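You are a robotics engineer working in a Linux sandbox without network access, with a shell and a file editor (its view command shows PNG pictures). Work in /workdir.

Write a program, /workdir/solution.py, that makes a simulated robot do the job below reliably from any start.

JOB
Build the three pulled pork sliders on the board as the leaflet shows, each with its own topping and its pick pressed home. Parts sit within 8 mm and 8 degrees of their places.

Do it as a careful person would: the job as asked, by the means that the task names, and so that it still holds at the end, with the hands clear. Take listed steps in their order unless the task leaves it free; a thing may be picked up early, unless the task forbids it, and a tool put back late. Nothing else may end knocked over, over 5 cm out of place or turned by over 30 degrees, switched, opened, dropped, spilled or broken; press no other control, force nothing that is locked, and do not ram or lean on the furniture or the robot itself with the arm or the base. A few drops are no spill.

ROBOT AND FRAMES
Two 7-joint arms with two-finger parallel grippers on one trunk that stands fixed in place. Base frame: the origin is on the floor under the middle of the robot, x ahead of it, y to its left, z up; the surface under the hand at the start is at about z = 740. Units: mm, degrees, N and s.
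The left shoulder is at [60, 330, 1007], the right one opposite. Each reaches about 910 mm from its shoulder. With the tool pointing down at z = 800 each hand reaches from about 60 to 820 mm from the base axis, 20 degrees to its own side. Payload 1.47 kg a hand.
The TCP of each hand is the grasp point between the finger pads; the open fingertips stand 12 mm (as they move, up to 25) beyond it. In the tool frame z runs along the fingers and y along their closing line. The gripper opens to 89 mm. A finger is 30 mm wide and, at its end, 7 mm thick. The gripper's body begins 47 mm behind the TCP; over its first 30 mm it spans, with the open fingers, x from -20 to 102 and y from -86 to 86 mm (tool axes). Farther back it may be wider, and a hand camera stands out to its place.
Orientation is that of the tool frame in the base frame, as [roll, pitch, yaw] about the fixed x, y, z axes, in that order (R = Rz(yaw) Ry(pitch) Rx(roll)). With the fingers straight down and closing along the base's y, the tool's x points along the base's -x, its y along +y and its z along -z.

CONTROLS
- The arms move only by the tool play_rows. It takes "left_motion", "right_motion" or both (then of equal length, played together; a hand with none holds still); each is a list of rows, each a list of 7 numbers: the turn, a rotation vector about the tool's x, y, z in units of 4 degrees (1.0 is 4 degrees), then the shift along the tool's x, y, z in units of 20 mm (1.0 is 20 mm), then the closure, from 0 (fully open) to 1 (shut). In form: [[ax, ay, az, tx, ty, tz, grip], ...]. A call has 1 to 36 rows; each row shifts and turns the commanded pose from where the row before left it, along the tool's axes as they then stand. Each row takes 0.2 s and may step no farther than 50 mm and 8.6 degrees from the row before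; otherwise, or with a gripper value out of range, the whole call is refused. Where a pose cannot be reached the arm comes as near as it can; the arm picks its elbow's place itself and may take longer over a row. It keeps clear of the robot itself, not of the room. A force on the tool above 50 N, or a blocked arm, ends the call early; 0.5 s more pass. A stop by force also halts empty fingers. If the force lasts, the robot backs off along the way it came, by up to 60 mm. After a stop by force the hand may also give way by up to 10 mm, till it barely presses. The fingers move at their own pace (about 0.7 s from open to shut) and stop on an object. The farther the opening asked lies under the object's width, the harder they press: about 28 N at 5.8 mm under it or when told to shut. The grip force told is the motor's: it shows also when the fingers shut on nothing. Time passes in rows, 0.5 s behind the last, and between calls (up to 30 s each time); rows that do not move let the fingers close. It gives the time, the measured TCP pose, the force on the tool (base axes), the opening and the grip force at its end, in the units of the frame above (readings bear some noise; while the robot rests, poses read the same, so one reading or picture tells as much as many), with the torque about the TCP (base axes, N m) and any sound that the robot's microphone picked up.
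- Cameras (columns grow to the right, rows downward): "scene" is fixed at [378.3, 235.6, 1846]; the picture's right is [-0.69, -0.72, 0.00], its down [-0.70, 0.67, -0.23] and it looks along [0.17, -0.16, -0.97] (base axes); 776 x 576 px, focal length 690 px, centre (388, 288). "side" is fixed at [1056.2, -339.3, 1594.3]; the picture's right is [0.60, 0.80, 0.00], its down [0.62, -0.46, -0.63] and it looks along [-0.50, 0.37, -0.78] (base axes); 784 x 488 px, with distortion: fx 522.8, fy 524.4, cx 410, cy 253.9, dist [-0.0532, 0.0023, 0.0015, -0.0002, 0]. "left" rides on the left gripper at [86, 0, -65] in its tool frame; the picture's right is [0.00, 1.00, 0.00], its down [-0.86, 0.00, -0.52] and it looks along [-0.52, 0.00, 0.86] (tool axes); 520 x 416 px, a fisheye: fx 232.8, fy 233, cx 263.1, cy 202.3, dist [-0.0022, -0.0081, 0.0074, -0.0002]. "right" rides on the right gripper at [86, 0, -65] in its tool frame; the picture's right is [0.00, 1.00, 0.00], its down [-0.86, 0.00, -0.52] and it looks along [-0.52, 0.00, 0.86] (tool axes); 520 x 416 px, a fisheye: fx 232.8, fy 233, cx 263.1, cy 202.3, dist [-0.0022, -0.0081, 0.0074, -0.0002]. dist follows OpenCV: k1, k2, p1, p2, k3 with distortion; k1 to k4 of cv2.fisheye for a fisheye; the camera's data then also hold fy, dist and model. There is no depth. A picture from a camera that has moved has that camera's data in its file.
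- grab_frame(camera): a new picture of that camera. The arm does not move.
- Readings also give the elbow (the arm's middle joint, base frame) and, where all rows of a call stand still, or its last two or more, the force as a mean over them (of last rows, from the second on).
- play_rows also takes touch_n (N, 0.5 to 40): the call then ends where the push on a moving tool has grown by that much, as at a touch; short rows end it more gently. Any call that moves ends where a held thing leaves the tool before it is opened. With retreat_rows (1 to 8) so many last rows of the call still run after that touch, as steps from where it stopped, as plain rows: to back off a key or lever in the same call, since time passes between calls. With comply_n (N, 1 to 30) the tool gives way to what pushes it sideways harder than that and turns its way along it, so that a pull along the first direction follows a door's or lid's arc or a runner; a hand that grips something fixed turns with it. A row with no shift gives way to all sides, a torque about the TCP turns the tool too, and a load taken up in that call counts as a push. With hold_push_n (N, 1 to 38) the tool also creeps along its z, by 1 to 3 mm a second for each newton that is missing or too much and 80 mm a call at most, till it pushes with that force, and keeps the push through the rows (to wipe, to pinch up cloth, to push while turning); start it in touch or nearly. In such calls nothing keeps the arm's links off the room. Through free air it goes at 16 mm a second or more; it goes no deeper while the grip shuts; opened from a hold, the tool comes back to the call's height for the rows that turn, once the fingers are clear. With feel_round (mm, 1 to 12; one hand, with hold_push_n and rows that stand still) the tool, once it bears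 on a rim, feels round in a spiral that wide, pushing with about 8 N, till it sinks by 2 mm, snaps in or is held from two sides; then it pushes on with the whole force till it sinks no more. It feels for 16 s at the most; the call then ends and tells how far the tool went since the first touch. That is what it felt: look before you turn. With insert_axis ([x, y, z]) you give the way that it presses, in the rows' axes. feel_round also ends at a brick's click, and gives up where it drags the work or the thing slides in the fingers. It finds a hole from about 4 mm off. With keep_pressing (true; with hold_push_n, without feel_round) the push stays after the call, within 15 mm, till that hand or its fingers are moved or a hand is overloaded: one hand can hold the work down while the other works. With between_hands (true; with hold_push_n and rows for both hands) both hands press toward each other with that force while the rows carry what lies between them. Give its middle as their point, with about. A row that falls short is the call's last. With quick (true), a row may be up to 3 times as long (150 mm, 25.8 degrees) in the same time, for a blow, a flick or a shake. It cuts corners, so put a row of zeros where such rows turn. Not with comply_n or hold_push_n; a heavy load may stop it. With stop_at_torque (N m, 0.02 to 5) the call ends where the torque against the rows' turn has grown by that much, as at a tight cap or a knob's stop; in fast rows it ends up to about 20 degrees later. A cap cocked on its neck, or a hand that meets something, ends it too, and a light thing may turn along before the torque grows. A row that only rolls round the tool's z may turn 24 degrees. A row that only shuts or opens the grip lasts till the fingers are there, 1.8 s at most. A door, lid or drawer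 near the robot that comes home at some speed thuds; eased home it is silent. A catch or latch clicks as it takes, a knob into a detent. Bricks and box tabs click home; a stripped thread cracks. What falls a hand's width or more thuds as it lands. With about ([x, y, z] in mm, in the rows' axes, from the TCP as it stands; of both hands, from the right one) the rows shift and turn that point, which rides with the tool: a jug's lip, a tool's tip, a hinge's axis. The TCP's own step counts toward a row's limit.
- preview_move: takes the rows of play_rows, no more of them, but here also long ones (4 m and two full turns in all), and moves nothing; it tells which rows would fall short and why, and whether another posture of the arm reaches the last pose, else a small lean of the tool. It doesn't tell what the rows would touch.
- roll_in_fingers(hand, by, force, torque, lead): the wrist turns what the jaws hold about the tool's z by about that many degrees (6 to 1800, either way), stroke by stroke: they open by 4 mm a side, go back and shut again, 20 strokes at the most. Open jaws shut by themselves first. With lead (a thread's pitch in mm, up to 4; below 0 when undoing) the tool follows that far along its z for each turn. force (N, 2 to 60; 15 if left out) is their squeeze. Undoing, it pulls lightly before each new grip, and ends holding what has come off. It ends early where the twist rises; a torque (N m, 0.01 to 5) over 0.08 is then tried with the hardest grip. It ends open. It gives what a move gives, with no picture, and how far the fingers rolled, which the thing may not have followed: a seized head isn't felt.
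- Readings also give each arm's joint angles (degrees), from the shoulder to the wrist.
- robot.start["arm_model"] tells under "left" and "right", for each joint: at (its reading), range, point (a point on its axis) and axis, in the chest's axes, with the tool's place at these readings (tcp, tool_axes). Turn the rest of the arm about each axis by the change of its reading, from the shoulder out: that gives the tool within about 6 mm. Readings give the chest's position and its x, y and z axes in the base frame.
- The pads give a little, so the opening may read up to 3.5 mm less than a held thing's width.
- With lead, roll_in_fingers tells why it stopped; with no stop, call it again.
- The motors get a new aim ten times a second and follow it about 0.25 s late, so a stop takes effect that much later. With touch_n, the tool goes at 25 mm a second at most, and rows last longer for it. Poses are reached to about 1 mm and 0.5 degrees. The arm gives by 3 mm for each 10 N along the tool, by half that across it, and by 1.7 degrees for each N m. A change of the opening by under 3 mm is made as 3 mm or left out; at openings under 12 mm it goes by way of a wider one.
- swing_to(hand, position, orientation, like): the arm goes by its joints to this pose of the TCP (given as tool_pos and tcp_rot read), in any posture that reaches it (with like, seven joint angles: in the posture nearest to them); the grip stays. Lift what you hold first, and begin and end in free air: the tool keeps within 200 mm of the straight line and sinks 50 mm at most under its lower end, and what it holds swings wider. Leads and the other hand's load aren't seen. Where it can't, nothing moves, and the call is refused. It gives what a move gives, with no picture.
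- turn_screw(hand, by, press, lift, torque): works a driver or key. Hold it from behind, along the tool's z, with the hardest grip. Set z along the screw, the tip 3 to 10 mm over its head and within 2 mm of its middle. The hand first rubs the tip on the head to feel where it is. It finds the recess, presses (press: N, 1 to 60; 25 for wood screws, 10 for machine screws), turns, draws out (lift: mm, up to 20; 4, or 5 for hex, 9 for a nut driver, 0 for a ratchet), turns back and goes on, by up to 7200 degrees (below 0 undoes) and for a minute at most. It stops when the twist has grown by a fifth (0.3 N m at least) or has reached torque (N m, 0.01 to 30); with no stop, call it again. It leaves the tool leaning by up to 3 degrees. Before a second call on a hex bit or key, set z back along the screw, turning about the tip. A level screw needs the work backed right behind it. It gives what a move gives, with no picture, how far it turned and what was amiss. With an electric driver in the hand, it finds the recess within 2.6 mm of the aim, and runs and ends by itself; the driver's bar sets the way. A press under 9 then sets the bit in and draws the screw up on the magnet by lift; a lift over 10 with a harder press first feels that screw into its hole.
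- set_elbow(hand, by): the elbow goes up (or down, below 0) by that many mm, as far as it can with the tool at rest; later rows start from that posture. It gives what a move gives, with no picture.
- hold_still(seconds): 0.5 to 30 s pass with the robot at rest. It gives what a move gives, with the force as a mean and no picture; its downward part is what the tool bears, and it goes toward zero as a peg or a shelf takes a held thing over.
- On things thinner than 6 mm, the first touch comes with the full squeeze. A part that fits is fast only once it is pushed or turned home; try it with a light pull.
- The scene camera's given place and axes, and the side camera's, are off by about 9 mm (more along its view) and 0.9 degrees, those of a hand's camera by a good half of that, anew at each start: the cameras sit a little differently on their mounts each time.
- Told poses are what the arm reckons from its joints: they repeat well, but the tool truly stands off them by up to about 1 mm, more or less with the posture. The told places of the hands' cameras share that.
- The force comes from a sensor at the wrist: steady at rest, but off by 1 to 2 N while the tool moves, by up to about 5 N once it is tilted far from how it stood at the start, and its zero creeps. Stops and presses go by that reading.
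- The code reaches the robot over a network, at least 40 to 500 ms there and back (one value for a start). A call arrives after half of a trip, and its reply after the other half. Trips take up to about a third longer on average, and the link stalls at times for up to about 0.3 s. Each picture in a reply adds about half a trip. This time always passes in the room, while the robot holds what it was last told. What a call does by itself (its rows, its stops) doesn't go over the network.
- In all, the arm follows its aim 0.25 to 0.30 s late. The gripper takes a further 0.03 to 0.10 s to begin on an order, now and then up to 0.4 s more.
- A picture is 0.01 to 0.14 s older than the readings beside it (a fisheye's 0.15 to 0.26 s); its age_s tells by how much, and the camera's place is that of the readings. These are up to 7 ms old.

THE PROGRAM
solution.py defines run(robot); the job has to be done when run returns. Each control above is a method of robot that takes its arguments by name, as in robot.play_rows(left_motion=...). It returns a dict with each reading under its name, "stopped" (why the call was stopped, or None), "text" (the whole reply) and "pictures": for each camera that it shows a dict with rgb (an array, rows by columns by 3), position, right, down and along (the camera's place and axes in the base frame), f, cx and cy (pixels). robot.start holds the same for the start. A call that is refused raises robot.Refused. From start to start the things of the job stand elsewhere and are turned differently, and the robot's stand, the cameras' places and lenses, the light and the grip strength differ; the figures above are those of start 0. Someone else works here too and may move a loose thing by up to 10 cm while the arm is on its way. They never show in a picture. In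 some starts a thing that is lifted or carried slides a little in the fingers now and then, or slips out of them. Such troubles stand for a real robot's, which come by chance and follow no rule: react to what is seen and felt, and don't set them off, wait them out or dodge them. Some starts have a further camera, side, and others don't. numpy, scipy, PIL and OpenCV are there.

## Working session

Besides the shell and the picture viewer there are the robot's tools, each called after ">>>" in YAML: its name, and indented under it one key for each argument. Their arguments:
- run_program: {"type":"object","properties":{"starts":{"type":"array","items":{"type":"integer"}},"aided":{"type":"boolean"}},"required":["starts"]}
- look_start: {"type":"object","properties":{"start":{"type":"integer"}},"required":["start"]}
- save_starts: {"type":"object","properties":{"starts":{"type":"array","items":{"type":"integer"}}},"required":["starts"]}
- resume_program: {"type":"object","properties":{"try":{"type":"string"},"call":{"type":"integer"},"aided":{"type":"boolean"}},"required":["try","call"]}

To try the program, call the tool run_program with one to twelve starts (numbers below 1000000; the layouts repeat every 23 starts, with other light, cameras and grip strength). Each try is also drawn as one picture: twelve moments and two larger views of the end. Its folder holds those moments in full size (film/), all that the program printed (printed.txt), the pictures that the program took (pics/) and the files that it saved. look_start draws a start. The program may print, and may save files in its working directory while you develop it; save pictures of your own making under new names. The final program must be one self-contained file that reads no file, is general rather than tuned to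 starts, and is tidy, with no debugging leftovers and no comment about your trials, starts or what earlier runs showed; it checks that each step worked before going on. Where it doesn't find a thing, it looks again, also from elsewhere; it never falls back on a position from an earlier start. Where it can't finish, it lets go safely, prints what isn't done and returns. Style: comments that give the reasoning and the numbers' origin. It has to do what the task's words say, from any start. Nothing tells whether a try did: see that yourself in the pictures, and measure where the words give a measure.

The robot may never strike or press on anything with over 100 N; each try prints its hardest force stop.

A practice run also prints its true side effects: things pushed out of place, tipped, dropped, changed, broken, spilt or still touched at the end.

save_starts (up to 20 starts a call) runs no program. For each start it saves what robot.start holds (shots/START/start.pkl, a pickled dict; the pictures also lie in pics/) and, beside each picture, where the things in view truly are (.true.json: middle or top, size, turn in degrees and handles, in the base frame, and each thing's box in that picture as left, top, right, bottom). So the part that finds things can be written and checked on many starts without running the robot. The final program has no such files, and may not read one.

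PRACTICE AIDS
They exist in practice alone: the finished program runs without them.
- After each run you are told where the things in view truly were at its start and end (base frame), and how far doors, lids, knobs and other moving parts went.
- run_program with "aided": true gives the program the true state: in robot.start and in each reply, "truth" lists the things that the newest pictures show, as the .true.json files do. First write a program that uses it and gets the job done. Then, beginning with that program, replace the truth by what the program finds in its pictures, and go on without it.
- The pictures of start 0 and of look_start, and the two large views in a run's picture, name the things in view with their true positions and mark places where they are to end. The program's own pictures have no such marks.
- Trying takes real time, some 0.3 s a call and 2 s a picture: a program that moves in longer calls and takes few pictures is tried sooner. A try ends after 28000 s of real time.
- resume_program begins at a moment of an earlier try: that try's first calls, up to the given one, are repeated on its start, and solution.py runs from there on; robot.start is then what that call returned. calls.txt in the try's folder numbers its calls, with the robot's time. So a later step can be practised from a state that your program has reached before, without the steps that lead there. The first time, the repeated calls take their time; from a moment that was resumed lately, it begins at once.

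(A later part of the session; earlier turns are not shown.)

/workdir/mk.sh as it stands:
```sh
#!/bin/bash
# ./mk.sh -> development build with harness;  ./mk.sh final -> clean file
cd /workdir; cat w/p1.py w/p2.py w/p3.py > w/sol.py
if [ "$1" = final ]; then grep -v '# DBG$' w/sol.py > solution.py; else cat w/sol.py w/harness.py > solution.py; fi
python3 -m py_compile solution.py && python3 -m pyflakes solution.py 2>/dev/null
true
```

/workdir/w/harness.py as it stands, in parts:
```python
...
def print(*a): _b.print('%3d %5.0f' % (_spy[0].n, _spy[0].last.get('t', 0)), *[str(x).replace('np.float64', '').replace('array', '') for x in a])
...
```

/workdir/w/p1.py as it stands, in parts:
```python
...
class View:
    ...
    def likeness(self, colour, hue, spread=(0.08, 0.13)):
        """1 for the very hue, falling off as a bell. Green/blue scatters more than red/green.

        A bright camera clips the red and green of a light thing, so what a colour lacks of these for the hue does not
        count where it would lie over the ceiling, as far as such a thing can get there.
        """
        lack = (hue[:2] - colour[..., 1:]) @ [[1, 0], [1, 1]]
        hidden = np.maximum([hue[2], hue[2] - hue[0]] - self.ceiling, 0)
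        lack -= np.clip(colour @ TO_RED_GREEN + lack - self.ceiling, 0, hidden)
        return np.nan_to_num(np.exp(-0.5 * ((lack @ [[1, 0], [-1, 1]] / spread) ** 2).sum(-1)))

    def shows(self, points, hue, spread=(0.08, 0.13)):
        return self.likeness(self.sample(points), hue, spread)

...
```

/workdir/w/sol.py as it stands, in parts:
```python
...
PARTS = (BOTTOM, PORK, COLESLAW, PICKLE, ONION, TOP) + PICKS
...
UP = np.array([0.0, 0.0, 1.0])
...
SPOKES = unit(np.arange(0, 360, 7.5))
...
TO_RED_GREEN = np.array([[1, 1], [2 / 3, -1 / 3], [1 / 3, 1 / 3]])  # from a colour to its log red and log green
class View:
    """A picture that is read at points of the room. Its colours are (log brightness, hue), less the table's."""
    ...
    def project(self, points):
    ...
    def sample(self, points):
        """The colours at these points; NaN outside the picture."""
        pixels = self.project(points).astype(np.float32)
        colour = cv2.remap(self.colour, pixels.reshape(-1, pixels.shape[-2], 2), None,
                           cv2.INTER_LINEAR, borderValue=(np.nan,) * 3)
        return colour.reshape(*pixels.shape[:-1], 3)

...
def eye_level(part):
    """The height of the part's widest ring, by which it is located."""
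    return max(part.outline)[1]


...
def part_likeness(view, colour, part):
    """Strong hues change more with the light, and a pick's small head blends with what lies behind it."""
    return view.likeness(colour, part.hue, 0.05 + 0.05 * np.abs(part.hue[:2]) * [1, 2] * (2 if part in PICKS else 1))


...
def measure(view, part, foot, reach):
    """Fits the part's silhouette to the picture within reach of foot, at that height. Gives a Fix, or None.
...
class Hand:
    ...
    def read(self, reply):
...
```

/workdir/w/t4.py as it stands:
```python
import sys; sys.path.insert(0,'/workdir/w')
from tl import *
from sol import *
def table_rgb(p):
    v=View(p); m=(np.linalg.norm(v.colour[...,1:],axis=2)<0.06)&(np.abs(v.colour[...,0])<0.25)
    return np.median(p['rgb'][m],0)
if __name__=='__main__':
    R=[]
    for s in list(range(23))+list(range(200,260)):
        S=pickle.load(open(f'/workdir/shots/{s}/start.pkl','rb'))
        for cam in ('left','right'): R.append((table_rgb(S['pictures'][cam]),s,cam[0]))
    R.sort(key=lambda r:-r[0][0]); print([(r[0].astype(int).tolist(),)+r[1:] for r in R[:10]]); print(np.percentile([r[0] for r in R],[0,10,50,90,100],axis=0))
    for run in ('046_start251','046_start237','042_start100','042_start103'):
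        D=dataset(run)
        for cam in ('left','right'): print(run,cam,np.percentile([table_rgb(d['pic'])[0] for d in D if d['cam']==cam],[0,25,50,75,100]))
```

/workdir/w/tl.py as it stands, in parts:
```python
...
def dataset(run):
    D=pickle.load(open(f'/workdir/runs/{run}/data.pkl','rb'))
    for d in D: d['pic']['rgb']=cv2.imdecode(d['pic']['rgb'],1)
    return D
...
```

```bash
cd /workdir && sed -n 330,660p w/p3.py
```

```text
                print("  grip", hand.gap, hand.grip_force, hand.force)  # DBG
                hand.load = Load(part, hand.axes.T @ (foot - hand.position), foot, heading)
                return
            print("  settling", hand.gap, hand.grip_force)  # DBG
        self.give_up_grasp(part, foot, heading, "got no clean hold of")

    def give_up_grasp(self, part, foot, heading, why):
        self.blocked.append((foot, heading))
        self.strays[part] = foot
        raise Trouble("the fingers %s the %s" % (why, part.name))

    def fetch(self, part, site):
        """Finds and grips a part, with a hand that also reaches the site. Gives that hand."""
        for guess in self.candidates(part, site):
            hand = self.take_hand(guess, site)
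            hand.asked_gap = opening(part)
            sighting = self.sight(hand, part, guess)
            if sighting:
                self.grasp(hand, part, *sighting)
                return hand
        self.strays[part] = site  # the next attempt searches for one that does not lie flat
        raise Trouble("no %s is found" % part.name)

    # -- carrying and setting down

    def check_load(self, hand, arrived=True):
        if not hand.holds():
            hand.set_gap(hand.asked_gap)  # so light a grip can read as none for a moment: read it again at rest
        if not hand.holds():
            raise Trouble("the %s slipped out of the fingers" % hand.load.part.name)
        if not arrived:
            raise Trouble("the %s did not get to its place" % hand.load.part.name)

    def carry(self, hand, foot, heading, tilt=TILT, hang=0):
        """Carries the load no higher than the things on the way ask, so that a slip is only a short fall.

        hang is how far a slanting load reaches down below its foot.
        """
        part, held = hand.load[:2]
        things = self.obstacles()
        shape = np.vstack([underside(hand.gap), held + (part.radius * SPOKES[::4] - hang * UP) @ hand.axes])
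        target = foot - tool_axes(heading, tilt) @ held
        floor = (HOLDER_Z if part in PICKS else BOARD_Z) + 7 + hang - (hand.axes @ held)[2]
        poses = [(hand.position, hand.axes)] + hand.route(at_height(target, hand.position[2]), heading, tilt, 25)
        heights = [max(floor, clear_height(position, shape @ axes.T, things)) for position, axes in poses]
        heights[-1] = max(heights[-1], target[2])
        heights = maximum_filter1d(heights, 3)  # up a step early and down a step late, as the arm cuts corners
        path = [(at_height(position, z), axes) for (position, axes), z in zip(poses, heights)]
        self.check_load(hand, hand.follow(path))

    def present(self, hand, index):
        """Holds the load just short of its slider, where one picture shows the load, the slider and the board."""
        part, stack = hand.load.part, self.stacks[index]
        short = 35 if part in PICKS else 62  # the load's radius and the slider's, and a little more
        for inspected in (False, True):
            heading = self.choose_heading(hand, part, self.site(index) - PICK_DEPTH * (part in PICKS) * UP)
            self.carry(hand, self.site(index) + 12 * UP - short * unit(heading), heading)
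            view = hand.look()
            board = fit_board(view, self.board)
            if board is not None:
                self.board = board
                below = self.see_layer(view, index, -1, 8) if stack else None
                print("  below", below and ((below.foot - self.site(index))[:2].round(1), round(below.swell, 1), round(below.support, 2)))  # DBG
                if not stack or below and apart(below.foot, self.site(index)) < ALLOWED + 1:
                    break
            if not inspected:  # the board or the layer below is not where it was: look from above
                print("  site in doubt", board)  # DBG
                self.inspect(hand, index)
                self.check_load(hand)
        return view

    def lower(self, hand, foot):
        """Sets the load down. It is let go 1.5 above its place or at a touch, so that it presses no dent."""
        target = foot - hand.axes @ hand.load.held
        self.check_load(hand, hand.move(at_height(target, hand.position[2]), step=25))
        self.check_load(hand, hand.move(target + 10 * UP, step=15))
        hand.move(target + 1.5 * UP, step=2, touch_n=4)
        self.release(hand)

    def release(self, hand):
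        hand.set_gap(opening(hand.load.part) - 2)
        hand.load = None

    # -- getting a dropped part back

    def find_tumbled(self, part, guess):
        """Searches near guess, then everywhere. Gives (hand, view, centre, axis) of a stray part, or None."""
        # A bun bottom's underside has the hue of a bun top, so the tops are left out for it, too.
        taken = [foot + waist(kind) * UP for kind, foot in self.loose if kind is part or (part, kind) == (BOTTOM, TOP)]
        taken += [self.site(index, stack.index(part)) + waist(part) * UP
                  for index, stack in enumerate(self.stacks) if part in stack]
        for view in chain([self.take_hand(guess).look_down(guess, short=20)], self.surveys()):
            from_scene = view.position[2] > 1500
            found = spot_tumbled(view, part, WORK_AREA if from_scene else square(view.position, 220), taken)
            if found and found[2] > 0.45:  # a true part scores 0.55 to 0.8, a mere patch of its hue about 0.3
                # One view leaves the height and the sense of the lean open; views from three sides settle them.
                hand = self.take_hand(found[0])
                aside = 70 * unit(hand.azimuth(found[0]) + 90)
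                views = [hand.look_down(found[0] + k * aside, short=short)
                         for k, short in ((-1, 0), (0, 90), (1, 0), (0, 15))]
                centre, axis, score = fit_tumbled(views, part, found[0])
                print("  tumbled", centre, "lean %.0f towards %.0f score %.2f" % (np.degrees(np.arccos(axis[2])), np.degrees(np.arctan2(axis[1], axis[0])), score))  # DBG
                if score > 0.48:
                    return hand, views[-1], centre, axis
        return None

    def tip(self, hand, centre, place, tilt, lean):
        """Takes the part gripped at centre to place, turns the tool to tilt and stands the part down, so leaning."""
        part, held = hand.load.part, (centre - hand.position) @ hand.axes
        self.check_load(hand, hand.move(hand.position + 30 * UP, step=15))
        above = place + 55 * UP  # room for the part and the fingers to turn
        self.carry(hand, above, hand.azimuth(place), hand.tilt, 20)
        hand.move(above - tool_axes(hand.heading, tilt) @ held, tilt=tilt)
        self.check_load(hand)
        hand.move(place + (centre_height(part, lean) - 0.5) * UP - hand.axes @ held, step=4, touch_n=3)

    def lay_flat(self, view, part, centre, axis):
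        """Grips a leaning part across its level diameter and lays it on a free spot. Gives where it then lies."""
        downhill = np.degrees(np.arctan2(axis[1], axis[0]))
        things = self.neighbours(part, centre, view)
        options = []
        for hand in self.hands:
            for skew in (0, -15, 15, -30, 30, -45, 45):  # off that diameter, where there is no room on it
                turn = (downhill + skew - hand.azimuth(centre) + 90) % 180 - 90
                closing = unit(hand.azimuth(centre) + turn + 90)
                slant = closing @ axis
                sag = part.radius * abs(normalised(closing - slant * axis)[2])  # of the lower finger's point of touch
                foot = at_height(centre, max(centre[2] - sag - waist(part) - 1, TABLE_Z))
                narrowing = max(2 * part.radius - 2 * centre_height(part, np.degrees(np.arccos(slant))), 0)
                awkward = abs(skew) / 6 + max(abs(turn) - 70, 0) / 2 + hand.strain(foot, 700) / 10
                options.append((self.merit(hand, part, foot, turn, things) - awkward,
                                hand, foot, hand.azimuth(foot) + turn, narrowing))
        hand, foot, heading, narrowing = max(options, key=lambda option: option[0])[1:]
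        # The tool undoes as much of the lean as it can near the table; the part falls the rest of the way.
        lean = np.degrees(np.arctan2(-axis @ unit(heading), axis[2]))
        lean += 180 * (lean < -70)
        tilt = np.clip(TILT - lean, -20, 60)
        self.clear_for(hand)
        place = self.free_spot(hand, foot)
        self.hover(hand, part, foot, heading)
        self.grasp(hand, part, foot, heading, narrowing=narrowing)
        print("  laying flat", hand.side, "turn %.0f skew %.0f lean %.0f" % (heading - hand.azimuth(foot), (heading - downhill + 90) % 180 - 90, lean))  # DBG
        self.tip(hand, centre, place, tilt, lean + tilt - TILT)
        self.release(hand)
        return place

    def turn_over(self, hand, part, foot, heading):
        """Turns a part that lies face down, on a free spot. Gives about where it then lies.

        Near the table the tool can only turn from a tilt of 60 to one of -30. That stands the part on its edge; a push
        by its radius then leans it over its foot, so that it falls face up.
        """
        place = self.free_spot(hand, foot)
        self.hover(hand, part, foot, heading)
        self.grasp(hand, part, foot, heading)
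        self.carry(hand, place + 15 * UP, hand.azimuth(place), hang=10)
        self.lower(hand, place)
        self.strays[part] = place
        hand.rise(HIGH_Z)
        hand.swing(hand.position, hand.heading)  # the wrist needs its whole range now
        self.hover(hand, part, place, hand.heading)
        self.grasp(hand, part, place, hand.heading, 60)
        self.tip(hand, place + part.height / 2 * UP, place, -30, 90)
        hand.follow([(hand.position + push * unit(hand.heading) - press * UP, hand.axes)
                     for push, press in np.linspace((0, 2), (28, 4), 8)])
        self.release(hand)
        return place + 35 * unit(hand.heading)

    def recover(self, part):
        """Gets a stray part to lie flat and face up. Gives its foot, or None if there is no such part."""
        for _ in range(5):
            found = self.find_tumbled(part, self.strays[part])
            if found is None:
                return None
            hand, view, centre, axis = found
            foot = centre - waist(part) * UP
            level = self.ground(view, part, foot)
            # The height is fitted better than the lean: a part that is as low as a flat one cannot lean much.
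            resting = foot[2] < level + 6 or abs(centre[2] - (level + part.height - waist(part))) < 4
            if axis[2] < np.cos(np.radians(25 if resting else 12)):
                self.strays[part] = self.lay_flat(view, part, centre, axis)
                continue
            foot = at_height(foot, level) if resting else foot
            heading = self.choose_heading(hand, part, foot, view)
            view = self.hover(hand, part, foot, heading)
            if face_up(view, part, foot):
                return foot
            if part is BOTTOM and find_hole(view, foot) is not None:
                self.loose.append((TOP, foot))  # not the stray at all, but a bun top
            else:
                self.strays[part] = self.turn_over(hand, part, foot, heading)
        raise Trouble("the %s does not come to lie face up" % part.name)

    def put_back(self, hand):
        """Returns the load to where it came from, or to a free spot if that was on the board."""
        part, _, source, heading = hand.load
        self.strays[part] = source
        try:
            if source[2] > RIM_Z and part not in PICKS:
                source = self.strays[part] = self.free_spot(hand, source)
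                heading = hand.azimuth(source)
            self.carry(hand, source + 30 * UP, heading)
            self.lower(hand, source)
        except Trouble:
            if hand.holds():  # no way there: go straight down until the load rests on something
                hand.move(hand.position - 200 * UP, step=4, touch_n=3)

    def let_go(self, hand):
        """Leaves the hand empty, open and in free air, and notes where to look for what it had."""
        if hand.load and hand.holds():
            self.put_back(hand)
        if hand.load:
            self.strays[hand.load.part] = hand.position + hand.axes @ hand.load.held
            self.release(hand)
        if hand.asked_gap < hand.gap + 5 and hand.position[2] < TRAVEL_Z - 10:
            hand.set_gap(min(hand.gap + 14, FULL_GAP))
        hand.rise(TRAVEL_Z)

    # -- the leaflet's steps

    def seat(self, part, index):
        """Lays one layer on a slider."""
        hand = self.fetch(part, self.site(index))
        view = self.present(hand, index)
        reckoned = hand.position + hand.axes @ hand.load.held
        fix = measure(view, part, reckoned, 9)
        print("  held", fix and ((fix.foot - reckoned) @ tool_axes(hand.heading, 0), round(fix.swell, 1), round(fix.support, 2)), hand.gap, hand.grip_force)  # DBG
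        # Between the fingers the part is measured to 2.5 only, so anything beyond that is a slide in the grip.
        if fix and fix.support > 0.7 and apart(fix.foot, reckoned) > 3:
            hand.load = hand.load._replace(held=hand.axes.T @ (fix.foot - hand.position))
        self.lower(hand, self.site(index))
        self.stacks[index].append(part)
        self.inspect(hand, index)

    def enter_hole(self, hand, hole):
        """Feels for the hole with the pick's point. Gives the TCP's place for the point at the hole's mouth."""
        held, heading = hand.load.held * [1, 0, 1], hand.heading  # the fingers have centred the pick between them
        for ahead, aside in ((0, 0), (3, 0), (-3, 0), (0, 3), (0, -3), (6, 0), (-6, 0)):
            mouth = hole + ahead * unit(heading) + aside * unit(heading + 90) - hand.axes @ held
            self.check_load(hand, hand.move(at_height(mouth, hand.position[2]), step=20))
            hand.move(mouth + 8 * UP, step=10)
            hand.move(mouth - 8 * UP, step=1, touch_n=2.5)  # far too light to dent the crown
            print("  poke", hole.round(1), ahead, aside, (mouth - hand.position).round(1), hand.force)  # DBG
            if mouth[2] - hand.position[2] > 6:
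                return mouth
            hand.move(hand.position + 6 * UP)
        raise Trouble("the %s does not find the hole" % hand.load.part.name)

    def press_home(self, hand, mouth):
        """Pushes the pick straight down and tells whether it was heard to snap, which takes 9 to 13 N."""
        hand.heard, rest = "", hand.force[2]
        hand.move(mouth - (PICK_DEPTH - 3) * UP, step=2, touch_n=4)
        # The arm gives by 3 mm for 10 N, so each step of 1.5 adds 5 N at the most.
        while not hand.heard and hand.force[2] - rest < 16 and mouth[2] - hand.position[2] < PICK_DEPTH + 10:
            height = hand.position[2]
            hand.play([*hand.steps([(at_height(mouth, height - 1.5), hand.axes)]), STILL])
            if hand.position[2] > height - 0.1 and hand.force[2] - rest < 2:
                break  # neither deeper nor harder: the arm can go no farther
        print("  pressed", hand.heard, hand.force, rest, (mouth - hand.position).round(1))  # DBG
        return bool(hand.heard)

    def pin(self, part, index):
        """Presses a slider's pick home."""
        hand = self.fetch(part, self.site(index))
        self.check_load(hand, hand.move(hand.position + (HOLDER_Z - PICK_REST_Z + 5) * UP, step=6))
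        view = self.present(hand, index)
        bun = self.see_layer(view, index, -1, 8)
        hole = bun and find_hole(view, bun.foot)
        if hole is None:
            raise Trouble("the bun's hole is not seen")
        home = self.press_home(hand, self.enter_hole(hand, hole))
        self.release(hand)
        if not home:
            self.strays[part] = hole
            raise Trouble("the %s did not snap home" % part.name)
        self.stacks[index].append(part)
        self.inspect(hand, index)

    def missing(self):
        """The steps still to do, in the leaflet's order. The far slider comes first, to reach over no higher one."""
        order = range(3) if self.board is None else np.argsort(-ring_centres(self.board)[:, 0])
        return [(parts[index], index) for layer, parts in enumerate(LAYERS + [PICKS])
                for index in order if len(self.stacks[index]) <= layer]

    def prepare(self):
        for hand in self.hands:
            hand.swing(*hand.parking_pose())
        self.find_board()

    def build(self):
        """Does the next missing step until none is left and a last look confirms it. A step gets seven attempts."""
        self.prepare()
        setbacks = []
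        while True:
            step = next(iter(self.missing()), None)
            try:
                if step is None:
                    for index in range(3):
                        self.inspect(self.take_hand(self.site(index)), index)
                    return
                (self.pin if step[0] in PICKS else self.seat)(*step)
            except (Trouble, self.robot.Refused) as trouble:
                print("Setback: %s." % trouble)
                for hand in self.hands:
                    self.let_go(hand)
                setbacks.append(step)
                if setbacks.count(step) == 7:
                    raise


def run(robot):
    job = Job(robot)
    try:
        job.build()
        print("The three sliders are built.")
    except (Trouble, robot.Refused) as trouble:
        left = ["the %s of slider %d" % (part.name, index + 1) for part, index in job.missing()]
        print("Stopped: %s. Not done: %s." % (trouble, ", ".join(left) or "the last check"))
    for hand in job.hands:
        try:
            job.let_go(hand)
            hand.park()
        except (Trouble, robot.Refused) as trouble:
            print("The %s hand is not parked: %s." % (hand.side, trouble))
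```

```bash
cd /workdir && cat w/t5.py; cat w/tl.py; cat w/show.py; cat w/harness.py; ls runs | tail -30
```

```text
# replay of logged pictures with another exposure: which vision steps fail
import sys; sys.path.insert(0,'/workdir/w')
from tl import *
import sol,collections,io,contextlib
from sol import *
from t4 import table_rgb
sol.print=lambda *a:None
def kind(n): return next(p for p in PARTS if p.name.split()[-1] in n and p.name.split()[0] in n)
def foot(t): return np.array(t['centre'])-kind(t['name']).height/2*UP
def check(run,level):
    D=dataset(run); out=collections.Counter(); tot=collections.Counter()
    gain={c:level/np.median([table_rgb(d['pic'])[0] for d in D[1::5] if d['cam']==c]) if level else 1 for c in ('left','right')}
    def view(d): return View(dict(d['pic'],rgb=np.clip(d['pic']['rgb']*gain[d['cam']],0,255).astype(np.uint8)),d['mount'])
    def rec(k,ok): tot[k]+=1; out[k]+=not ok
    for cam in gain:
        S=[d for d in D if d['cam']==cam and 'calibrate_hand' in d['tag']][1:6]; V=[view(d) for d in S]; B=[fit_board(v,d['board']) for v,d in zip(V,S)]
        try: ok=[i for i in range(5) if B[i] is not None]; m,_=calibrate([V[i] for i in ok],[B[i] for i in ok]); rec('calib',len(ok)>=4 and np.abs(m-[d['mount'] for d in D if d['cam']==cam][-1]).max()<2)
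        except Exception: rec('calib',False)
    for i,d in enumerate(D):
        tag=d['tag']; T=[t for t in d['truth'] if 'board' not in t['name']]
        if d['cam']=='scene' or 'calibrate_hand' in tag or 'recover' in tag or 'find_tumbled' in tag or not T: continue
        v=view(d)
        if 'hover' in tag and 'sight' in tag:
            t=min(T,key=lambda t:apart(t['centre'],d['state']['position']))
            if apart(t['centre'],d['state']['position'])>30: continue
            p=kind(t['name']); f=foot(t)
            fix=measure(v,p,f+[2,-1,0],max(4,p.radius//4)); rec('hover '+p.name,fix and apart(fix.foot,f)<3)
            a=view(D[i-1]); rec('above '+p.name,any(apart(g,f)<6 for g in spot(a,p,square(f,60),f[2])))
            for q in PARTS:
                if q is not p and (p in PICKS)==(q in PICKS) and any(apart(g,f)<15 for g in spot(a,q,square(f,40),f[2])): rec(p.name+' as '+q.name,False)
        elif 'present' in tag or 'inspect' in tag:
            w='present' if 'present' in tag else 'inspect'
            b=fit_board(v,d['board']); rec(w+' board',b is not None and apart(b,d['board'])<4)
            st=d['state']; aim=st['position']+40*normalised(st['axes'][:,2]*[1,1,0]) if w=='present' else v.position
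            k=int(np.argmin(apart(ring_centres(d['board']),aim)))
            names=[n for n in d['stacks'][k] if 'pick' not in n]
            if names:
                p=next(q for q in PARTS if q.name==names[-1]); t=min([t for t in T if kind(t['name']) is p],key=lambda t:apart(t['centre'],ring_centres(d['board'])[k])); f=foot(t)
                if apart(f,ring_centres(d['board'])[k])>10 or any(apart(u['centre'],f)<15 and u['centre'][2]>t['centre'][2] and 'pick' not in u['name'] for u in T): continue
                fix=measure(v,p,at_height(ring_centres(d['board'])[k],f[2]),8); rec(w+' '+p.name,fix and apart(fix.foot,f)<3)
                if not fix and p is BOTTOM and v.shows(ring_centres(d['board'])[k]+15*SPOKES,WOOD_HUE,(0.12,0.2)).mean()>0.4: rec('BARE',False)
                if fix and p is TOP and w=='present': h=find_hole(v,fix.foot); rec('hole',h is not None and apart(h,f)<2.5)
                if 'pick' in d['stacks'][k][-1] and fix:
                    q=next(q for q in PARTS if q.name==d['stacks'][k][-1]); rec('inspect '+q.name,measure(v,q,fix.foot+6*UP,4))
    return {k:'%d/%d'%(out[k],tot[k]) for k in out if out[k]}
if __name__=='__main__':
    for run in sys.argv[2:]:
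        for level in map(int,sys.argv[1].split(',')): print(run,level,check(run,level),flush=True)
import json,glob,pickle,numpy as np,cv2
np.set_printoptions(precision=1,suppress=True,linewidth=200)
def load(png):
    c=json.load(open(png[:-4]+'.json')); c={k:(np.array(v) if isinstance(v,list) else v) for k,v in c.items()}
    c['rgb']=cv2.imread(png)[...,::-1].copy(); return c
def things(s):
    th={}
    for f in glob.glob(f'/workdir/shots/{s}/pics/*.true.json'):
        for t in json.load(open(f))['things']: th[(t['name'],tuple(t['centre']))]=t
    return list(th.values())
def project(c,P):
    d=np.asarray(P,float)-c['position']; x,y,z=d@c['right'],d@c['down'],d@c['along']
    if c.get('model')=='fisheye':
        r=np.hypot(x,y)+1e-9; th=np.arctan2(r,z); k=c['dist']; t2=th*th
        s=th*(1+t2*(k[0]+t2*(k[1]+t2*(k[2]+t2*k[3]))))/r
    else: s=1/z
    return np.stack([c['cx']+c['f']*x*s,c['cy']+c.get('fy',c['f'])*y*s],-1)
def rect(c,centre,z,half=(160,160),res=1.,yaw=0):
    a=np.arange(-half[0],half[0],res); b=np.arange(-half[1],half[1],res)
    A,B=np.meshgrid(a,-b); t=np.radians(yaw)
    P=np.stack([centre[0]+A*np.cos(t)-B*np.sin(t),centre[1]+A*np.sin(t)+B*np.cos(t),A*0+z],-1)
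    return cv2.remap(c['rgb'],project(c,P).astype(np.float32),None,cv2.INTER_CUBIC)
def dataset(run):
    D=pickle.load(open(f'/workdir/runs/{run}/data.pkl','rb'))
    for d in D: d['pic']['rgb']=cv2.imdecode(d['pic']['rgb'],1)
    return D
def sheet(ims,cols,out='/workdir/w/a.png',sc=1):
    ims=[cv2.resize(i,None,fx=sc,fy=sc,interpolation=cv2.INTER_AREA if sc<1 else cv2.INTER_CUBIC) for i in ims]
    H=max(i.shape[0] for i in ims);W=max(i.shape[1] for i in ims)
    ims=[cv2.copyMakeBorder(i,0,H-i.shape[0],0,W-i.shape[1],0) for i in ims]
    while len(ims)%cols: ims.append(ims[0]*0)
    cv2.imwrite(out,np.vstack([np.hstack(ims[i:i+cols]) for i in range(0,len(ims),cols)])[...,::-1])
import sys; sys.path.insert(0,'/workdir/w')
from tl import *
D=dataset(sys.argv[1]); idx=[int(a) for a in sys.argv[2:]]
for i in idx: print(i,D[i]['tag'],D[i]['n'])
sheet([D[i]['pic']['rgb'] for i in idx],min(len(idx),3 if len(idx)>4 else 2))


# ---- development harness
import pickle as _pickle, builtins as _b, traceback as _tb
_run = run
class _Spy:
    def __init__(s, r):
        s.r = r; s.start = r.start; s.Refused = r.Refused; s.data = []; s.last = r.start; s.n = 0; s.known = [dict(t) for t in r.start.get('truth', [])]
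    def __getattr__(s, name):
        def call(**k):
            s.n += 1
            try: rep = getattr(s.r, name)(**k)
            except s.Refused as e: print('   !! refused', name, str(e)[:200]); raise
            if name == 'grab_frame':
                (cam, p), = rep['pictures'].items(); p = dict(p); p['rgb'] = cv2.imencode('.png', p['rgb'])[1]
                import sys; f = sys._getframe(1); tag = []
                while f and len(tag) < 4: tag.append(f.f_code.co_name); f = f.f_back
                h = [h for h in _job[0].hands if h.side == cam]
                s.data.append(dict(tag=tag, n=s.n, cam=cam, pic=p, truth=rep.get('truth', []), mount=h[0].mount if h else None, board=_job[0].board, stacks=[[q.name for q in st] for st in _job[0].stacks],
                                   state=dict(position=h[0].position, axes=h[0].axes, gap=h[0].gap, force=h[0].grip_force) if h else None))
                for t in rep.get('truth', []):
                    same = [k for k in s.known if k['name'] == t['name']]
                    d = [np.linalg.norm(np.subtract(k['centre'], t['centre'])) for k in same]
                    if not d or min(d) > 2.5:
                        inhand = h and h[0].holds() and np.linalg.norm(t['centre'] - h[0].position) < 60
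                        if d: print('   ~', 'held' if inhand else 'AT', t['name'], t['centre'], 'tilt', t['tilt'], 'pic', len(s.data) - 1)
                        if not inhand: s.known.append(t)
            elif name != 'preview_move':
                s.last = rep
                for l in rep['text'].split('\n'):
                    if (':' not in l[:22] or l.startswith('heard')) and 'allow' not in l: print('   >>', l[:75], *[(rep[h + '_finger_gap'], rep[h + '_finger_force'], rep[h + '_tool_pos']) for h in ('left', 'right') if h + '_motion' in k and 'stopped' in l])
            return rep
        return call
_job = []; _spy = []
_init = Job.__init__
def _init2(self, robot): _job.append(self); _init(self, robot)
Job.__init__ = _init2
def print(*a): _b.print('%3d %5.0f' % (_spy[0].n, _spy[0].last.get('t', 0)), *[str(x).replace('np.float64', '').replace('array', '') for x in a])
def run(robot):
    np.set_printoptions(precision=1, suppress=True, linewidth=200)
    _spy.append(_Spy(robot))
    try: _run(_spy[0])
    finally:
        _pickle.dump(_spy[0].data, open('data.pkl', 'wb'))
        print('mounts', [None if h.mount is None else [round(float(x), 2) for x in h.mount] for h in _job[0].hands])
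        _b.print(' ' * 4000 + '.')
036_start24
036_start25
036_start26
036_start27
036_start28
036_start29
036_start30
037_start31
037_start32
037_start33
038_start32
038_start33
038_start34
038_start35
040_start35
041_start35
042_start100
042_start101
042_start102
042_start103
042_start104
042_start105
046_start104
046_start212
046_start218
046_start221
046_start234
046_start237
046_start239
046_start251
```

```bash
cd /workdir && python3 - <<'E'
import sys; sys.path.insert(0,'w')
from tl import *
D=dataset('042_start105')
for i,d in enumerate(D):
    print(i,d['tag'][1:],d['cam'],[len(s) for s in d['stacks']])
E
grep -n -i -E "below|doubt|Setback|inspect" runs/042_start105/printed.txt | head -70
```

```text
0 ['find_board', 'prepare', 'build'] scene [0, 0, 0]
1 ['look_down', 'calibrate_hand', 'find_board'] right [0, 0, 0]
2 ['calibrate_hand', 'find_board', 'prepare'] right [0, 0, 0]
3 ['calibrate_hand', 'find_board', 'prepare'] right [0, 0, 0]
4 ['calibrate_hand', 'find_board', 'prepare'] right [0, 0, 0]
5 ['calibrate_hand', 'find_board', 'prepare'] right [0, 0, 0]
6 ['calibrate_hand', 'find_board', 'prepare'] right [0, 0, 0]
7 ['look_down', 'calibrate_hand', 'find_board'] left [0, 0, 0]
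8 ['calibrate_hand', 'find_board', 'prepare'] left [0, 0, 0]
9 ['calibrate_hand', 'find_board', 'prepare'] left [0, 0, 0]
10 ['calibrate_hand', 'find_board', 'prepare'] left [0, 0, 0]
11 ['calibrate_hand', 'find_board', 'prepare'] left [0, 0, 0]
12 ['calibrate_hand', 'find_board', 'prepare'] left [0, 0, 0]
13 ['look_down', 'sight', 'fetch'] left [0, 0, 0]
14 ['hover', 'sight', 'fetch'] left [0, 0, 0]
15 ['present', 'seat', 'build'] left [0, 0, 0]
16 ['look_down', 'look_at_site', 'inspect'] left [1, 0, 0]
17 ['look_down', 'sight', 'fetch'] left [1, 0, 0]
18 ['hover', 'sight', 'fetch'] left [1, 0, 0]
19 ['look_down', 'sight', 'fetch'] left [1, 0, 0]
20 ['look_down', 'sight', 'fetch'] left [1, 0, 0]
21 ['hover', 'sight', 'fetch'] left [1, 0, 0]
22 ['present', 'seat', 'build'] left [1, 0, 0]
23 ['look_down', 'look_at_site', 'inspect'] left [1, 1, 0]
24 ['look_down', 'sight', 'fetch'] left [1, 1, 0]
25 ['hover', 'sight', 'fetch'] left [1, 1, 0]
26 ['present', 'seat', 'build'] left [1, 1, 0]
27 ['look_down', 'look_at_site', 'inspect'] left [1, 1, 1]
28 ['look_down', 'sight', 'fetch'] right [1, 1, 1]
29 ['hover', 'sight', 'fetch'] right [1, 1, 1]
30 ['present', 'seat', 'build'] right [1, 1, 1]
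31 ['look_down', 'look_at_site', 'inspect'] right [1, 1, 1]
32 ['present', 'seat', 'build'] right [1, 1, 1]
33 ['look_down', 'look_at_site', 'inspect'] right [2, 1, 1]
34 ['look_down', 'sight', 'fetch'] right [2, 1, 1]
35 ['hover', 'sight', 'fetch'] right [2, 1, 1]
36 ['present', 'seat', 'build'] right [2, 1, 1]
37 ['look_down', 'look_at_site', 'inspect'] right [2, 1, 1]
38 ['present', 'seat', 'build'] right [2, 1, 1]
39 ['look_down', 'look_at_site', 'inspect'] right [2, 2, 1]
40 ['look_down', 'sight', 'fetch'] right [2, 2, 1]
41 ['hover', 'sight', 'fetch'] right [2, 2, 1]
42 ['present', 'seat', 'build'] right [2, 2, 1]
43 ['look_down', 'look_at_site', 'inspect'] right [2, 2, 2]
44 ['look_down', 'sight', 'fetch'] left [2, 2, 2]
45 ['look_down', 'sight', 'fetch'] right [2, 2, 2]
46 ['hover', 'sight', 'fetch'] right [2, 2, 2]
47 ['present', 'seat', 'build'] right [2, 2, 2]
48 ['look_down', 'look_at_site', 'inspect'] right [3, 2, 2]
49 ['look_down', 'sight', 'fetch'] right [3, 2, 2]
50 ['hover', 'sight', 'fetch'] right [3, 2, 2]
51 ['present', 'seat', 'build'] right [3, 2, 2]
52 ['look_down', 'look_at_site', 'inspect'] right [3, 3, 2]
53 ['look_down', 'sight', 'fetch'] right [3, 3, 2]
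54 ['hover', 'sight', 'fetch'] right [3, 3, 2]
55 ['present', 'seat', 'build'] right [3, 3, 2]
56 ['look_down', 'look_at_site', 'inspect'] right [3, 3, 3]
57 ['look_down', 'sight', 'fetch'] left [3, 3, 3]
58 ['hover', 'sight', 'fetch'] left [3, 3, 3]
59 ['present', 'seat', 'build'] left [3, 3, 3]
60 ['look_down', 'look_at_site', 'inspect'] left [4, 3, 3]
61 ['look_down', 'sight', 'fetch'] left [4, 3, 3]
62 ['hover', 'sight', 'fetch'] left [4, 3, 3]
63 ['present', 'seat', 'build'] left [4, 3, 3]
64 ['look_down', 'look_at_site', 'inspect'] left [4, 4, 3]
65 ['look_down', 'sight', 'fetch'] left [4, 4, 3]
66 ['hover', 'sight', 'fetch'] left [4, 4, 3]
67 ['present', 'seat', 'build'] left [4, 4, 3]
68 ['look_down', 'look_at_site', 'inspect'] left [4, 4, 4]
69 ['look_down', 'sight', 'fetch'] left [4, 4, 4]
70 ['hover', 'sight', 'fetch'] left [4, 4, 4]
71 ['present', 'pin', 'build'] left [4, 4, 4]
72 ['look_down', 'look_at_site', 'inspect'] left [5, 4, 4]
73 ['look_down', 'sight', 'fetch'] left [5, 4, 4]
74 ['hover', 'sight', 'fetch'] left [5, 4, 4]
75 ['present', 'pin', 'build'] left [5, 4, 4]
76 ['look_down', 'look_at_site', 'inspect'] left [5, 5, 4]
77 ['look_down', 'sight', 'fetch'] left [5, 5, 4]
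78 ['hover', 'sight', 'fetch'] left [5, 5, 4]
79 ['present', 'pin', 'build'] left [5, 5, 4]
80 ['look_down', 'look_at_site', 'inspect'] left [5, 5, 5]
81 ['look_down', 'look_at_site', 'inspect'] left [5, 5, 5]
82 ['look_down', 'look_at_site', 'inspect'] left [5, 5, 5]
83 ['look_down', 'look_at_site', 'inspect'] left [5, 5, 5]
7: 44    80   below None
10: 51    89   inspect 0 bun bottom [-0. -1.] swell -0.8 support 1.00
17: 69   116   below None
20: 76   126   inspect 1 bun bottom [-0.9 -1.6] swell -0.8 support 1.00
24: 85   141   below None
27: 92   150   inspect 2 bun bottom [-1.5 -1.6] swell -0.6 support 1.00
31:102   170   below None
32:102   170   site in doubt [ 517.9   78.3 -162.6]
34:105   173   inspect 0 bun bottom [-0.2 -0.9] swell -0.8 support 1.00
36:107   176   below (([-1. , -1.1]), (-0.6), (1.0))
39:114   185   inspect 0 pulled pork [0.7 0.4] swell -0.3 support 0.77
43:123   203   below None
44:123   203   site in doubt [ 517.2   77.5 -162.7]
46:126   206   inspect 1 bun bottom [-0.7 -1.3] swell -0.6 support 1.00
48:128   209   below None
51:135   218   inspect 1 pulled pork [ 1.6 -1.4] swell -0.3 support 0.73
55:144   238   below (([-1.1, -1.4]), (-0.5), (0.98))
58:151   247   inspect 2 pulled pork [ 0.8 -0.7] swell 0.2 support 0.77
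62:164   275   below (([ 0.5, -1.4]), (-0.0), (0.73))
65:171   285   inspect 0 coleslaw [ 0.2 -2.5] swell 0.2 support 1.00
69:180   304   below (([ 1.6, -2.3]), (-0.6), (0.81))
72:189   318   inspect 1 pickle [-2.5 -2.8] swell 0.5 support 1.00
76:198   331   below (([ 1.1, -1.9]), (0.0), (0.75))
79:205   341   inspect 2 onion [ 1.  -0.7] swell 0.3 support 1.00
83:215   360   below (([ 0.1, -2.7]), (0.2), (0.98))
86:222   370   inspect 0 bun top [ 0.7 -0.7] swell -0.3 support 1.00
90:231   385   below (([-2.7, -2.6]), (0.8), (1.0))
93:238   395   inspect 1 bun top [ 0.1 -0.8] swell -0.1 support 1.00
97:247   413   below (([ 0.7, -0.6]), (0.1), (1.0))
100:256   427   inspect 2 bun top [-2.   1.1] swell -0.2 support 1.00
104:266   444   below (([ 0.5, -0.6]), (-0.3), (1.0))
110:282   469   inspect 0 yellow pick [ 1.4 -1.6] swell 0.8 support 1.00
114:292   487   below (([-0.2, -0.9]), (-0.1), (1.0))
120:309   513   inspect 1 green pick [ 1.4 -2.3] swell 0.0 support 1.00
124:319   532   below (([-2.2,  1.2]), (-0.2), (0.96))
130:335   557   inspect 2 purple pick [-0.3 -0.9] swell 0.3 support 1.00
131:337   559   inspect 0 yellow pick [ 1.3 -1.7] swell 0.8 support 1.00
132:339   562   inspect 1 green pick [ 1.4 -2.4] swell -0.0 support 1.00
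133:341   564   inspect 2 purple pick [-0.3 -0.8] swell 0.3 support 1.00
```

```bash
cd /workdir && python3 w/show.py 042_start105 30 31 36 38
```

```text
30 ['look', 'present', 'seat', 'build'] 102
31 ['look', 'look_down', 'look_at_site', 'inspect'] 105
36 ['look', 'present', 'seat', 'build'] 123
38 ['look', 'present', 'seat', 'build'] 128
```

View /workdir/w/a.png

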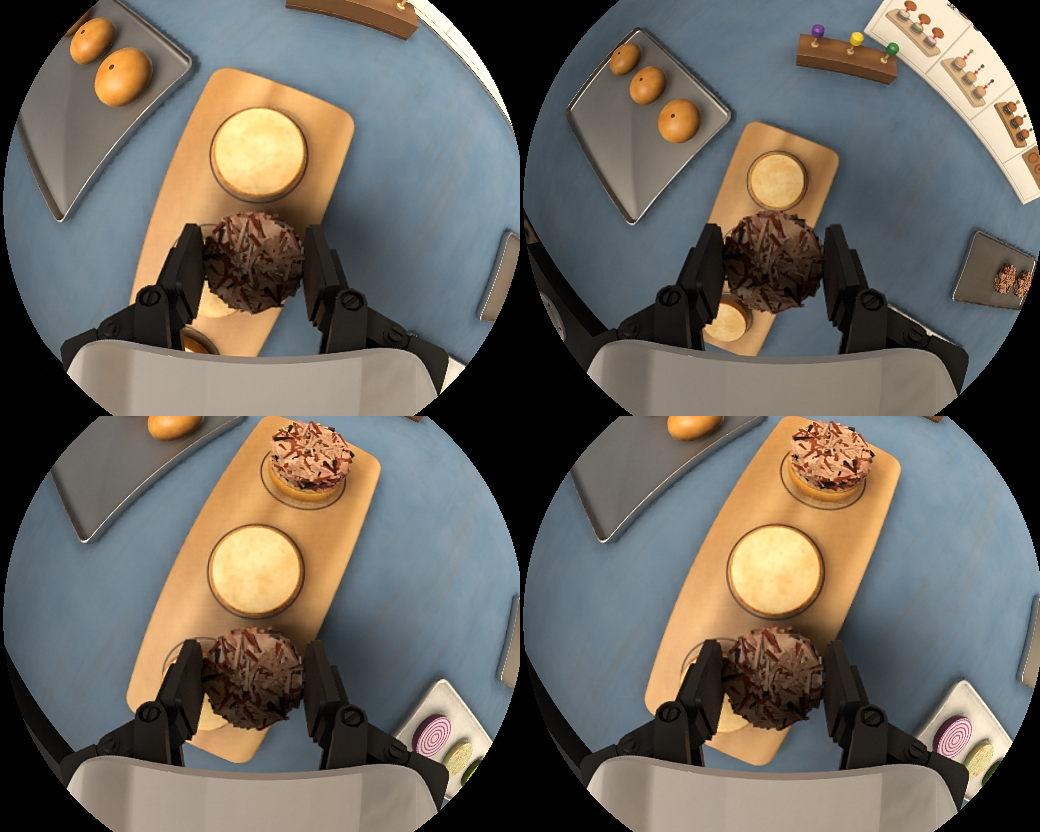

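```bash
cd /workdir && cat > w/t16.py <<'E'
import sys; sys.path.insert(0,'/workdir/w')
from tl import *
import sol
from sol import *
np.set_printoptions(precision=2)
D=dataset(sys.argv[1])
for i in map(int,sys.argv[3:]):
    d=D[i]; v=View(d['pic'],d['mount'])
    for t in d['truth']:
        if sys.argv[2] not in t['name']: continue
        p=next(p for p in PARTS if p.name.split()[-1] in t['name'] and p.name.split()[0] in t['name'])
        f=np.array(t['centre'])-p.height/2*UP
        pts=f+eye_level(p)*UP+np.linspace(0.25,0.7,10)[:,None,None]*p.radius*SPOKES
        c=v.sample(pts).reshape(-1,3); m=np.nanmedian(c,0)
        px=v.project(pts).reshape(-1,2).astype(int)
        try: rgb=np.median(d['pic']['rgb'][px[:,1],px[:,0]],0)
        except IndexError: continue
        print(i,t['name'],f.round(),'col',m,'rgb',rgb,'ceil',v.ceiling,'logRG',m@TO_RED_GREEN,{q.name:round(float(part_likeness(v,m,q)),2) for q in PARTS[:6]},bool(measure(v,p,f,8)))
E
python3 w/t16.py 042_start105 bottom 30 31 36 37 42
```

```text
30 bun bottom [515.  79. 758.] col [-1.31  0.35  0.37] rgb [40. 31. 24.] ceil [0.76 0.62] logRG [-0.95 -1.3 ] {'bun bottom': 0.23, 'pulled pork': 0.09, 'coleslaw': 0.12, 'pickle': 0.0, 'onion': 0.0, 'bun top': 0.0} False
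30 bun bottom [431.  52. 758.] col [0.21 0.2  0.16] rgb [176. 165. 151.] ceil [0.76 0.62] logRG [0.4  0.19] {'bun bottom': 0.0, 'pulled pork': 0.0, 'coleslaw': 0.02, 'pickle': 0.0, 'onion': 0.02, 'bun top': 0.0} False
30 bun bottom [600. 106. 758.] col [0.45 0.22 0.48] rgb [255. 234. 156.] ceil [0.76 0.62] logRG [0.76 0.53] {'bun bottom': 0.43, 'pulled pork': 0.0, 'coleslaw': 0.88, 'pickle': 0.01, 'onion': 0.0, 'bun top': 0.0} False
31 bun bottom [515.  79. 758.] col [-1.48  0.56  0.44] rgb [33. 17. 10.] ceil [1.02 0.89] logRG [-0.96 -1.52] {'bun bottom': 0.01, 'pulled pork': 0.77, 'coleslaw': 0.0, 'pickle': 0.0, 'onion': 0.0, 'bun top': 0.01} False
31 bun bottom [431.  52. 758.] col [0.46 0.35 0.52] rgb [225. 177. 108.] ceil [1.02 0.89] logRG [0.87 0.52] {'bun bottom': 0.93, 'pulled pork': 0.07, 'coleslaw': 0.09, 'pickle': 0.0, 'onion': 0.0, 'bun top': 0.0} True
31 bun bottom [600. 106. 758.] col [0.5  0.35 0.53] rgb [227. 182. 114.] ceil [1.02 0.89] logRG [0.91 0.56] {'bun bottom': 0.97, 'pulled pork': 0.06, 'coleslaw': 0.07, 'pickle': 0.0, 'onion': 0.0, 'bun top': 0.0} True
36 bun bottom [515.  79. 758.] col [0.49 0.27 0.47] rgb [255. 222. 148.] ceil [0.83 0.69] logRG [0.83 0.56] {'bun bottom': 0.42, 'pulled pork': 0.01, 'coleslaw': 0.74, 'pickle': 0.01, 'onion': 0.0, 'bun top': 0.0} True
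36 bun bottom [431.  52. 758.] col [-1.33  0.34  0.31] rgb [36.5 28.  21. ] ceil [0.83 0.69] logRG [-1.   -1.34] {'bun bottom': 0.07, 'pulled pork': 0.04, 'coleslaw': 0.09, 'pickle': 0.0, 'onion': 0.0, 'bun top': 0.0} False
36 bun bottom [600. 106. 758.] col [0.11 0.5  0.43] rgb [204. 140.  98.] ceil [0.83 0.69] logRG [0.59 0.09] {'bun bottom': 0.09, 'pulled pork': 0.98, 'coleslaw': 0.0, 'pickle': 0.0, 'onion': 0.0, 'bun top': 0.01} False
37 bun bottom [515.  79. 758.] col [0.49 0.31 0.5 ] rgb [254. 212. 138.] ceil [0.87 0.73] logRG [0.87 0.55] {'bun bottom': 0.69, 'pulled pork': 0.03, 'coleslaw': 0.3, 'pickle': 0.01, 'onion': 0.0, 'bun top': 0.0} True
37 bun bottom [431.  52. 758.] col [-1.47  0.59  0.47] rgb [40. 20. 11.] ceil [0.87 0.73] logRG [-0.92 -1.51] {'bun bottom': 0.0, 'pulled pork': 0.52, 'coleslaw': 0.0, 'pickle': 0.0, 'onion': 0.0, 'bun top': 0.01} False
37 bun bottom [600. 106. 758.] col [0.14 0.49 0.43] rgb [201. 141.  99.] ceil [0.87 0.73] logRG [0.61 0.12] {'bun bottom': 0.1, 'pulled pork': 0.97, 'coleslaw': 0.0, 'pickle': 0.0, 'onion': 0.0, 'bun top': 0.01} False
42 bun bottom [516.  79. 758.] col [0.15 0.49 0.44] rgb [191. 135.  93.] ceil [0.93 0.8 ] logRG [0.62 0.13] {'bun bottom': 0.12, 'pulled pork': 0.95, 'coleslaw': 0.0, 'pickle': 0.0, 'onion': 0.0, 'bun top': 0.0} False
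42 bun bottom [431.  52. 758.] col [0.49 0.33 0.51] rgb [244. 199. 127.] ceil [0.93 0.8 ] logRG [0.88 0.55] {'bun bottom': 0.92, 'pulled pork': 0.03, 'coleslaw': 0.2, 'pickle': 0.01, 'onion': 0.0, 'bun top': 0.0} True
42 bun bottom [600. 106. 758.] col [-0.51  0.65  0.48] rgb [158. 143. 128.] ceil [0.93 0.8 ] logRG [ 0.08 -0.57] {'bun bottom': 0.0, 'pulled pork': 0.15, 'coleslaw': 0.0, 'pickle': 0.0, 'onion': 0.0, 'bun top': 0.01} False
```

```bash
cd /workdir && python3 - <<'E'
s=open('w/p1.py').read()
old=s[s.index("        lack = (hue[:2] - colour[..., 1:]) @"):s.index("    def shows(")]
new='''        lack = np.subtract(hue[:2], colour[..., 1:])
        over = colour @ TO_RED_GREEN - self.ceiling
        hidden = np.maximum([hue[2], hue[2] - hue[0]] - self.ceiling, 0)
        lack += np.clip(over[..., 1:] + lack[..., 1:], 0, hidden[1]) * [1, -1]  # green first: red is told against it
        lack[..., 0] -= np.clip(over[..., 0] + lack[..., 0], 0, hidden[0])
        return np.nan_to_num(np.exp(-0.5 * ((lack / spread) ** 2).sum(-1)))

'''
open('w/p1.py','w').write(s.replace(old,new))
E
./mk.sh && python3 w/t16.py 042_start105 bottom 30 36 | grep 255; (time python3 w/t5.py 0,125,150 042_start105 046_start251 046_start237 046_start212 > w/o1.txt 2>&1) 2>&1 | grep real & python3 w/t5.py 0,125,150 042_start100 042_start101 046_start221 046_start239 > w/o2.txt 2>&1; wait; cat w/o1.txt w/o2.txt
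```

```text
30 bun bottom [600. 106. 758.] col [0.45 0.22 0.48] rgb [255. 234. 156.] ceil [0.76 0.62] logRG [0.76 0.53] {'bun bottom': 0.78, 'pulled pork': 0.0, 'coleslaw': 0.89, 'pickle': 0.03, 'onion': 0.0, 'bun top': 0.0} True
36 bun bottom [515.  79. 758.] col [0.49 0.27 0.47] rgb [255. 222. 148.] ceil [0.83 0.69] logRG [0.83 0.56] {'bun bottom': 0.74, 'pulled pork': 0.01, 'coleslaw': 0.74, 'pickle': 0.01, 'onion': 0.0, 'bun top': 0.0} True
real	2m1.559s
042_start105 0 {'present bun bottom': '2/5', 'inspect pulled pork': '1/4', 'present pulled pork': '4/4'}
042_start105 125 {'present bun bottom': '1/5', 'inspect pulled pork': '1/4', 'coleslaw as bun bottom': '1/1', 'present pulled pork': '4/4', 'onion as coleslaw': '1/1'}
042_start105 150 {'inspect pulled pork': '1/4', 'present pulled pork': '3/4', 'above onion': '1/1'}
046_start251 0 {'inspect pulled pork': '1/4', 'present pulled pork': '1/4', 'coleslaw as bun bottom': '1/1'}
046_start251 125 {'inspect bun bottom': '3/6', 'present bun bottom': '6/6', 'BARE': '3/3', 'inspect pulled pork': '1/4', 'present pulled pork': '1/4'}
046_start251 150 {'bun bottom as pickle': '1/1', 'inspect pulled pork': '1/4', 'present pulled pork': '1/4', 'coleslaw as bun bottom': '1/1'}
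046_start237 0 {'hover bun bottom': '1/4', 'above bun bottom': '1/4', 'inspect pulled pork': '1/4', 'present pulled pork': '1/4'}
046_start237 125 {'hover bun bottom': '1/4', 'above bun bottom': '1/4', 'inspect pulled pork': '1/4', 'coleslaw as bun bottom': '1/1', 'present pulled pork': '1/4'}
046_start237 150 {'hover bun bottom': '1/4', 'above bun bottom': '1/4', 'inspect pulled pork': '1/4', 'above coleslaw': '1/1', 'present pulled pork': '1/4', 'above onion': '1/1', 'inspect onion': '1/1', 'present onion': '1/1'}
046_start212 0 {'inspect pulled pork': '1/4', 'present pulled pork': '1/4'}
046_start212 125 {'inspect pulled pork': '1/4', 'onion as coleslaw': '1/1', 'present pulled pork': '1/4', 'coleslaw as bun bottom': '1/1', 'present onion': '1/1'}
046_start212 150 {'bun bottom as coleslaw': '3/3', 'inspect pulled pork': '1/4', 'above onion': '1/1', 'present pulled pork': '1/4', 'inspect onion': '1/1', 'above coleslaw': '1/1', 'present onion': '1/1'}
042_start100 0 {'inspect pulled pork': '1/4', 'present pulled pork': '1/4'}
042_start100 125 {'inspect pulled pork': '1/4', 'present pulled pork': '1/4'}
042_start100 150 {'inspect pulled pork': '1/4', 'present pulled pork': '1/4', 'onion as coleslaw': '1/1', 'inspect onion': '1/1'}
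042_start101 0 {'inspect pulled pork': '1/4', 'present pulled pork': '1/4'}
042_start101 125 {'inspect pulled pork': '1/4', 'above coleslaw': '1/1', 'present pulled pork': '1/4', 'above onion': '1/1'}
042_start101 150 {'bun bottom as coleslaw': '2/2', 'inspect pulled pork': '1/4', 'above coleslaw': '1/1', 'present pulled pork': '1/4', 'hover onion': '1/1', 'above onion': '1/1', 'inspect onion': '1/1'}
046_start221 0 {'above bun bottom': '1/4', 'inspect pulled pork': '1/4', 'present pulled pork': '1/4'}
046_start221 125 {'above bun bottom': '1/4', 'inspect pulled pork': '1/4', 'present pulled pork': '1/4', 'present onion': '1/1'}
046_start221 150 {'above bun bottom': '1/4', 'bun bottom as coleslaw': '1/1', 'bun bottom as pickle': '1/1', 'inspect pulled pork': '1/4', 'above coleslaw': '1/1', 'present pulled pork': '1/4', 'onion as coleslaw': '1/1', 'inspect onion': '1/1', 'present onion': '1/1'}
046_start239 0 {'inspect pulled pork': '1/4', 'present pulled pork': '1/4'}
046_start239 125 {'inspect pulled pork': '1/4', 'present pulled pork': '1/4'}
046_start239 150 {'inspect pulled pork': '1/4', 'coleslaw as bun bottom': '1/1', 'present pulled pork': '1/4', 'above onion': '1/2', 'onion as coleslaw': '1/1'}
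```

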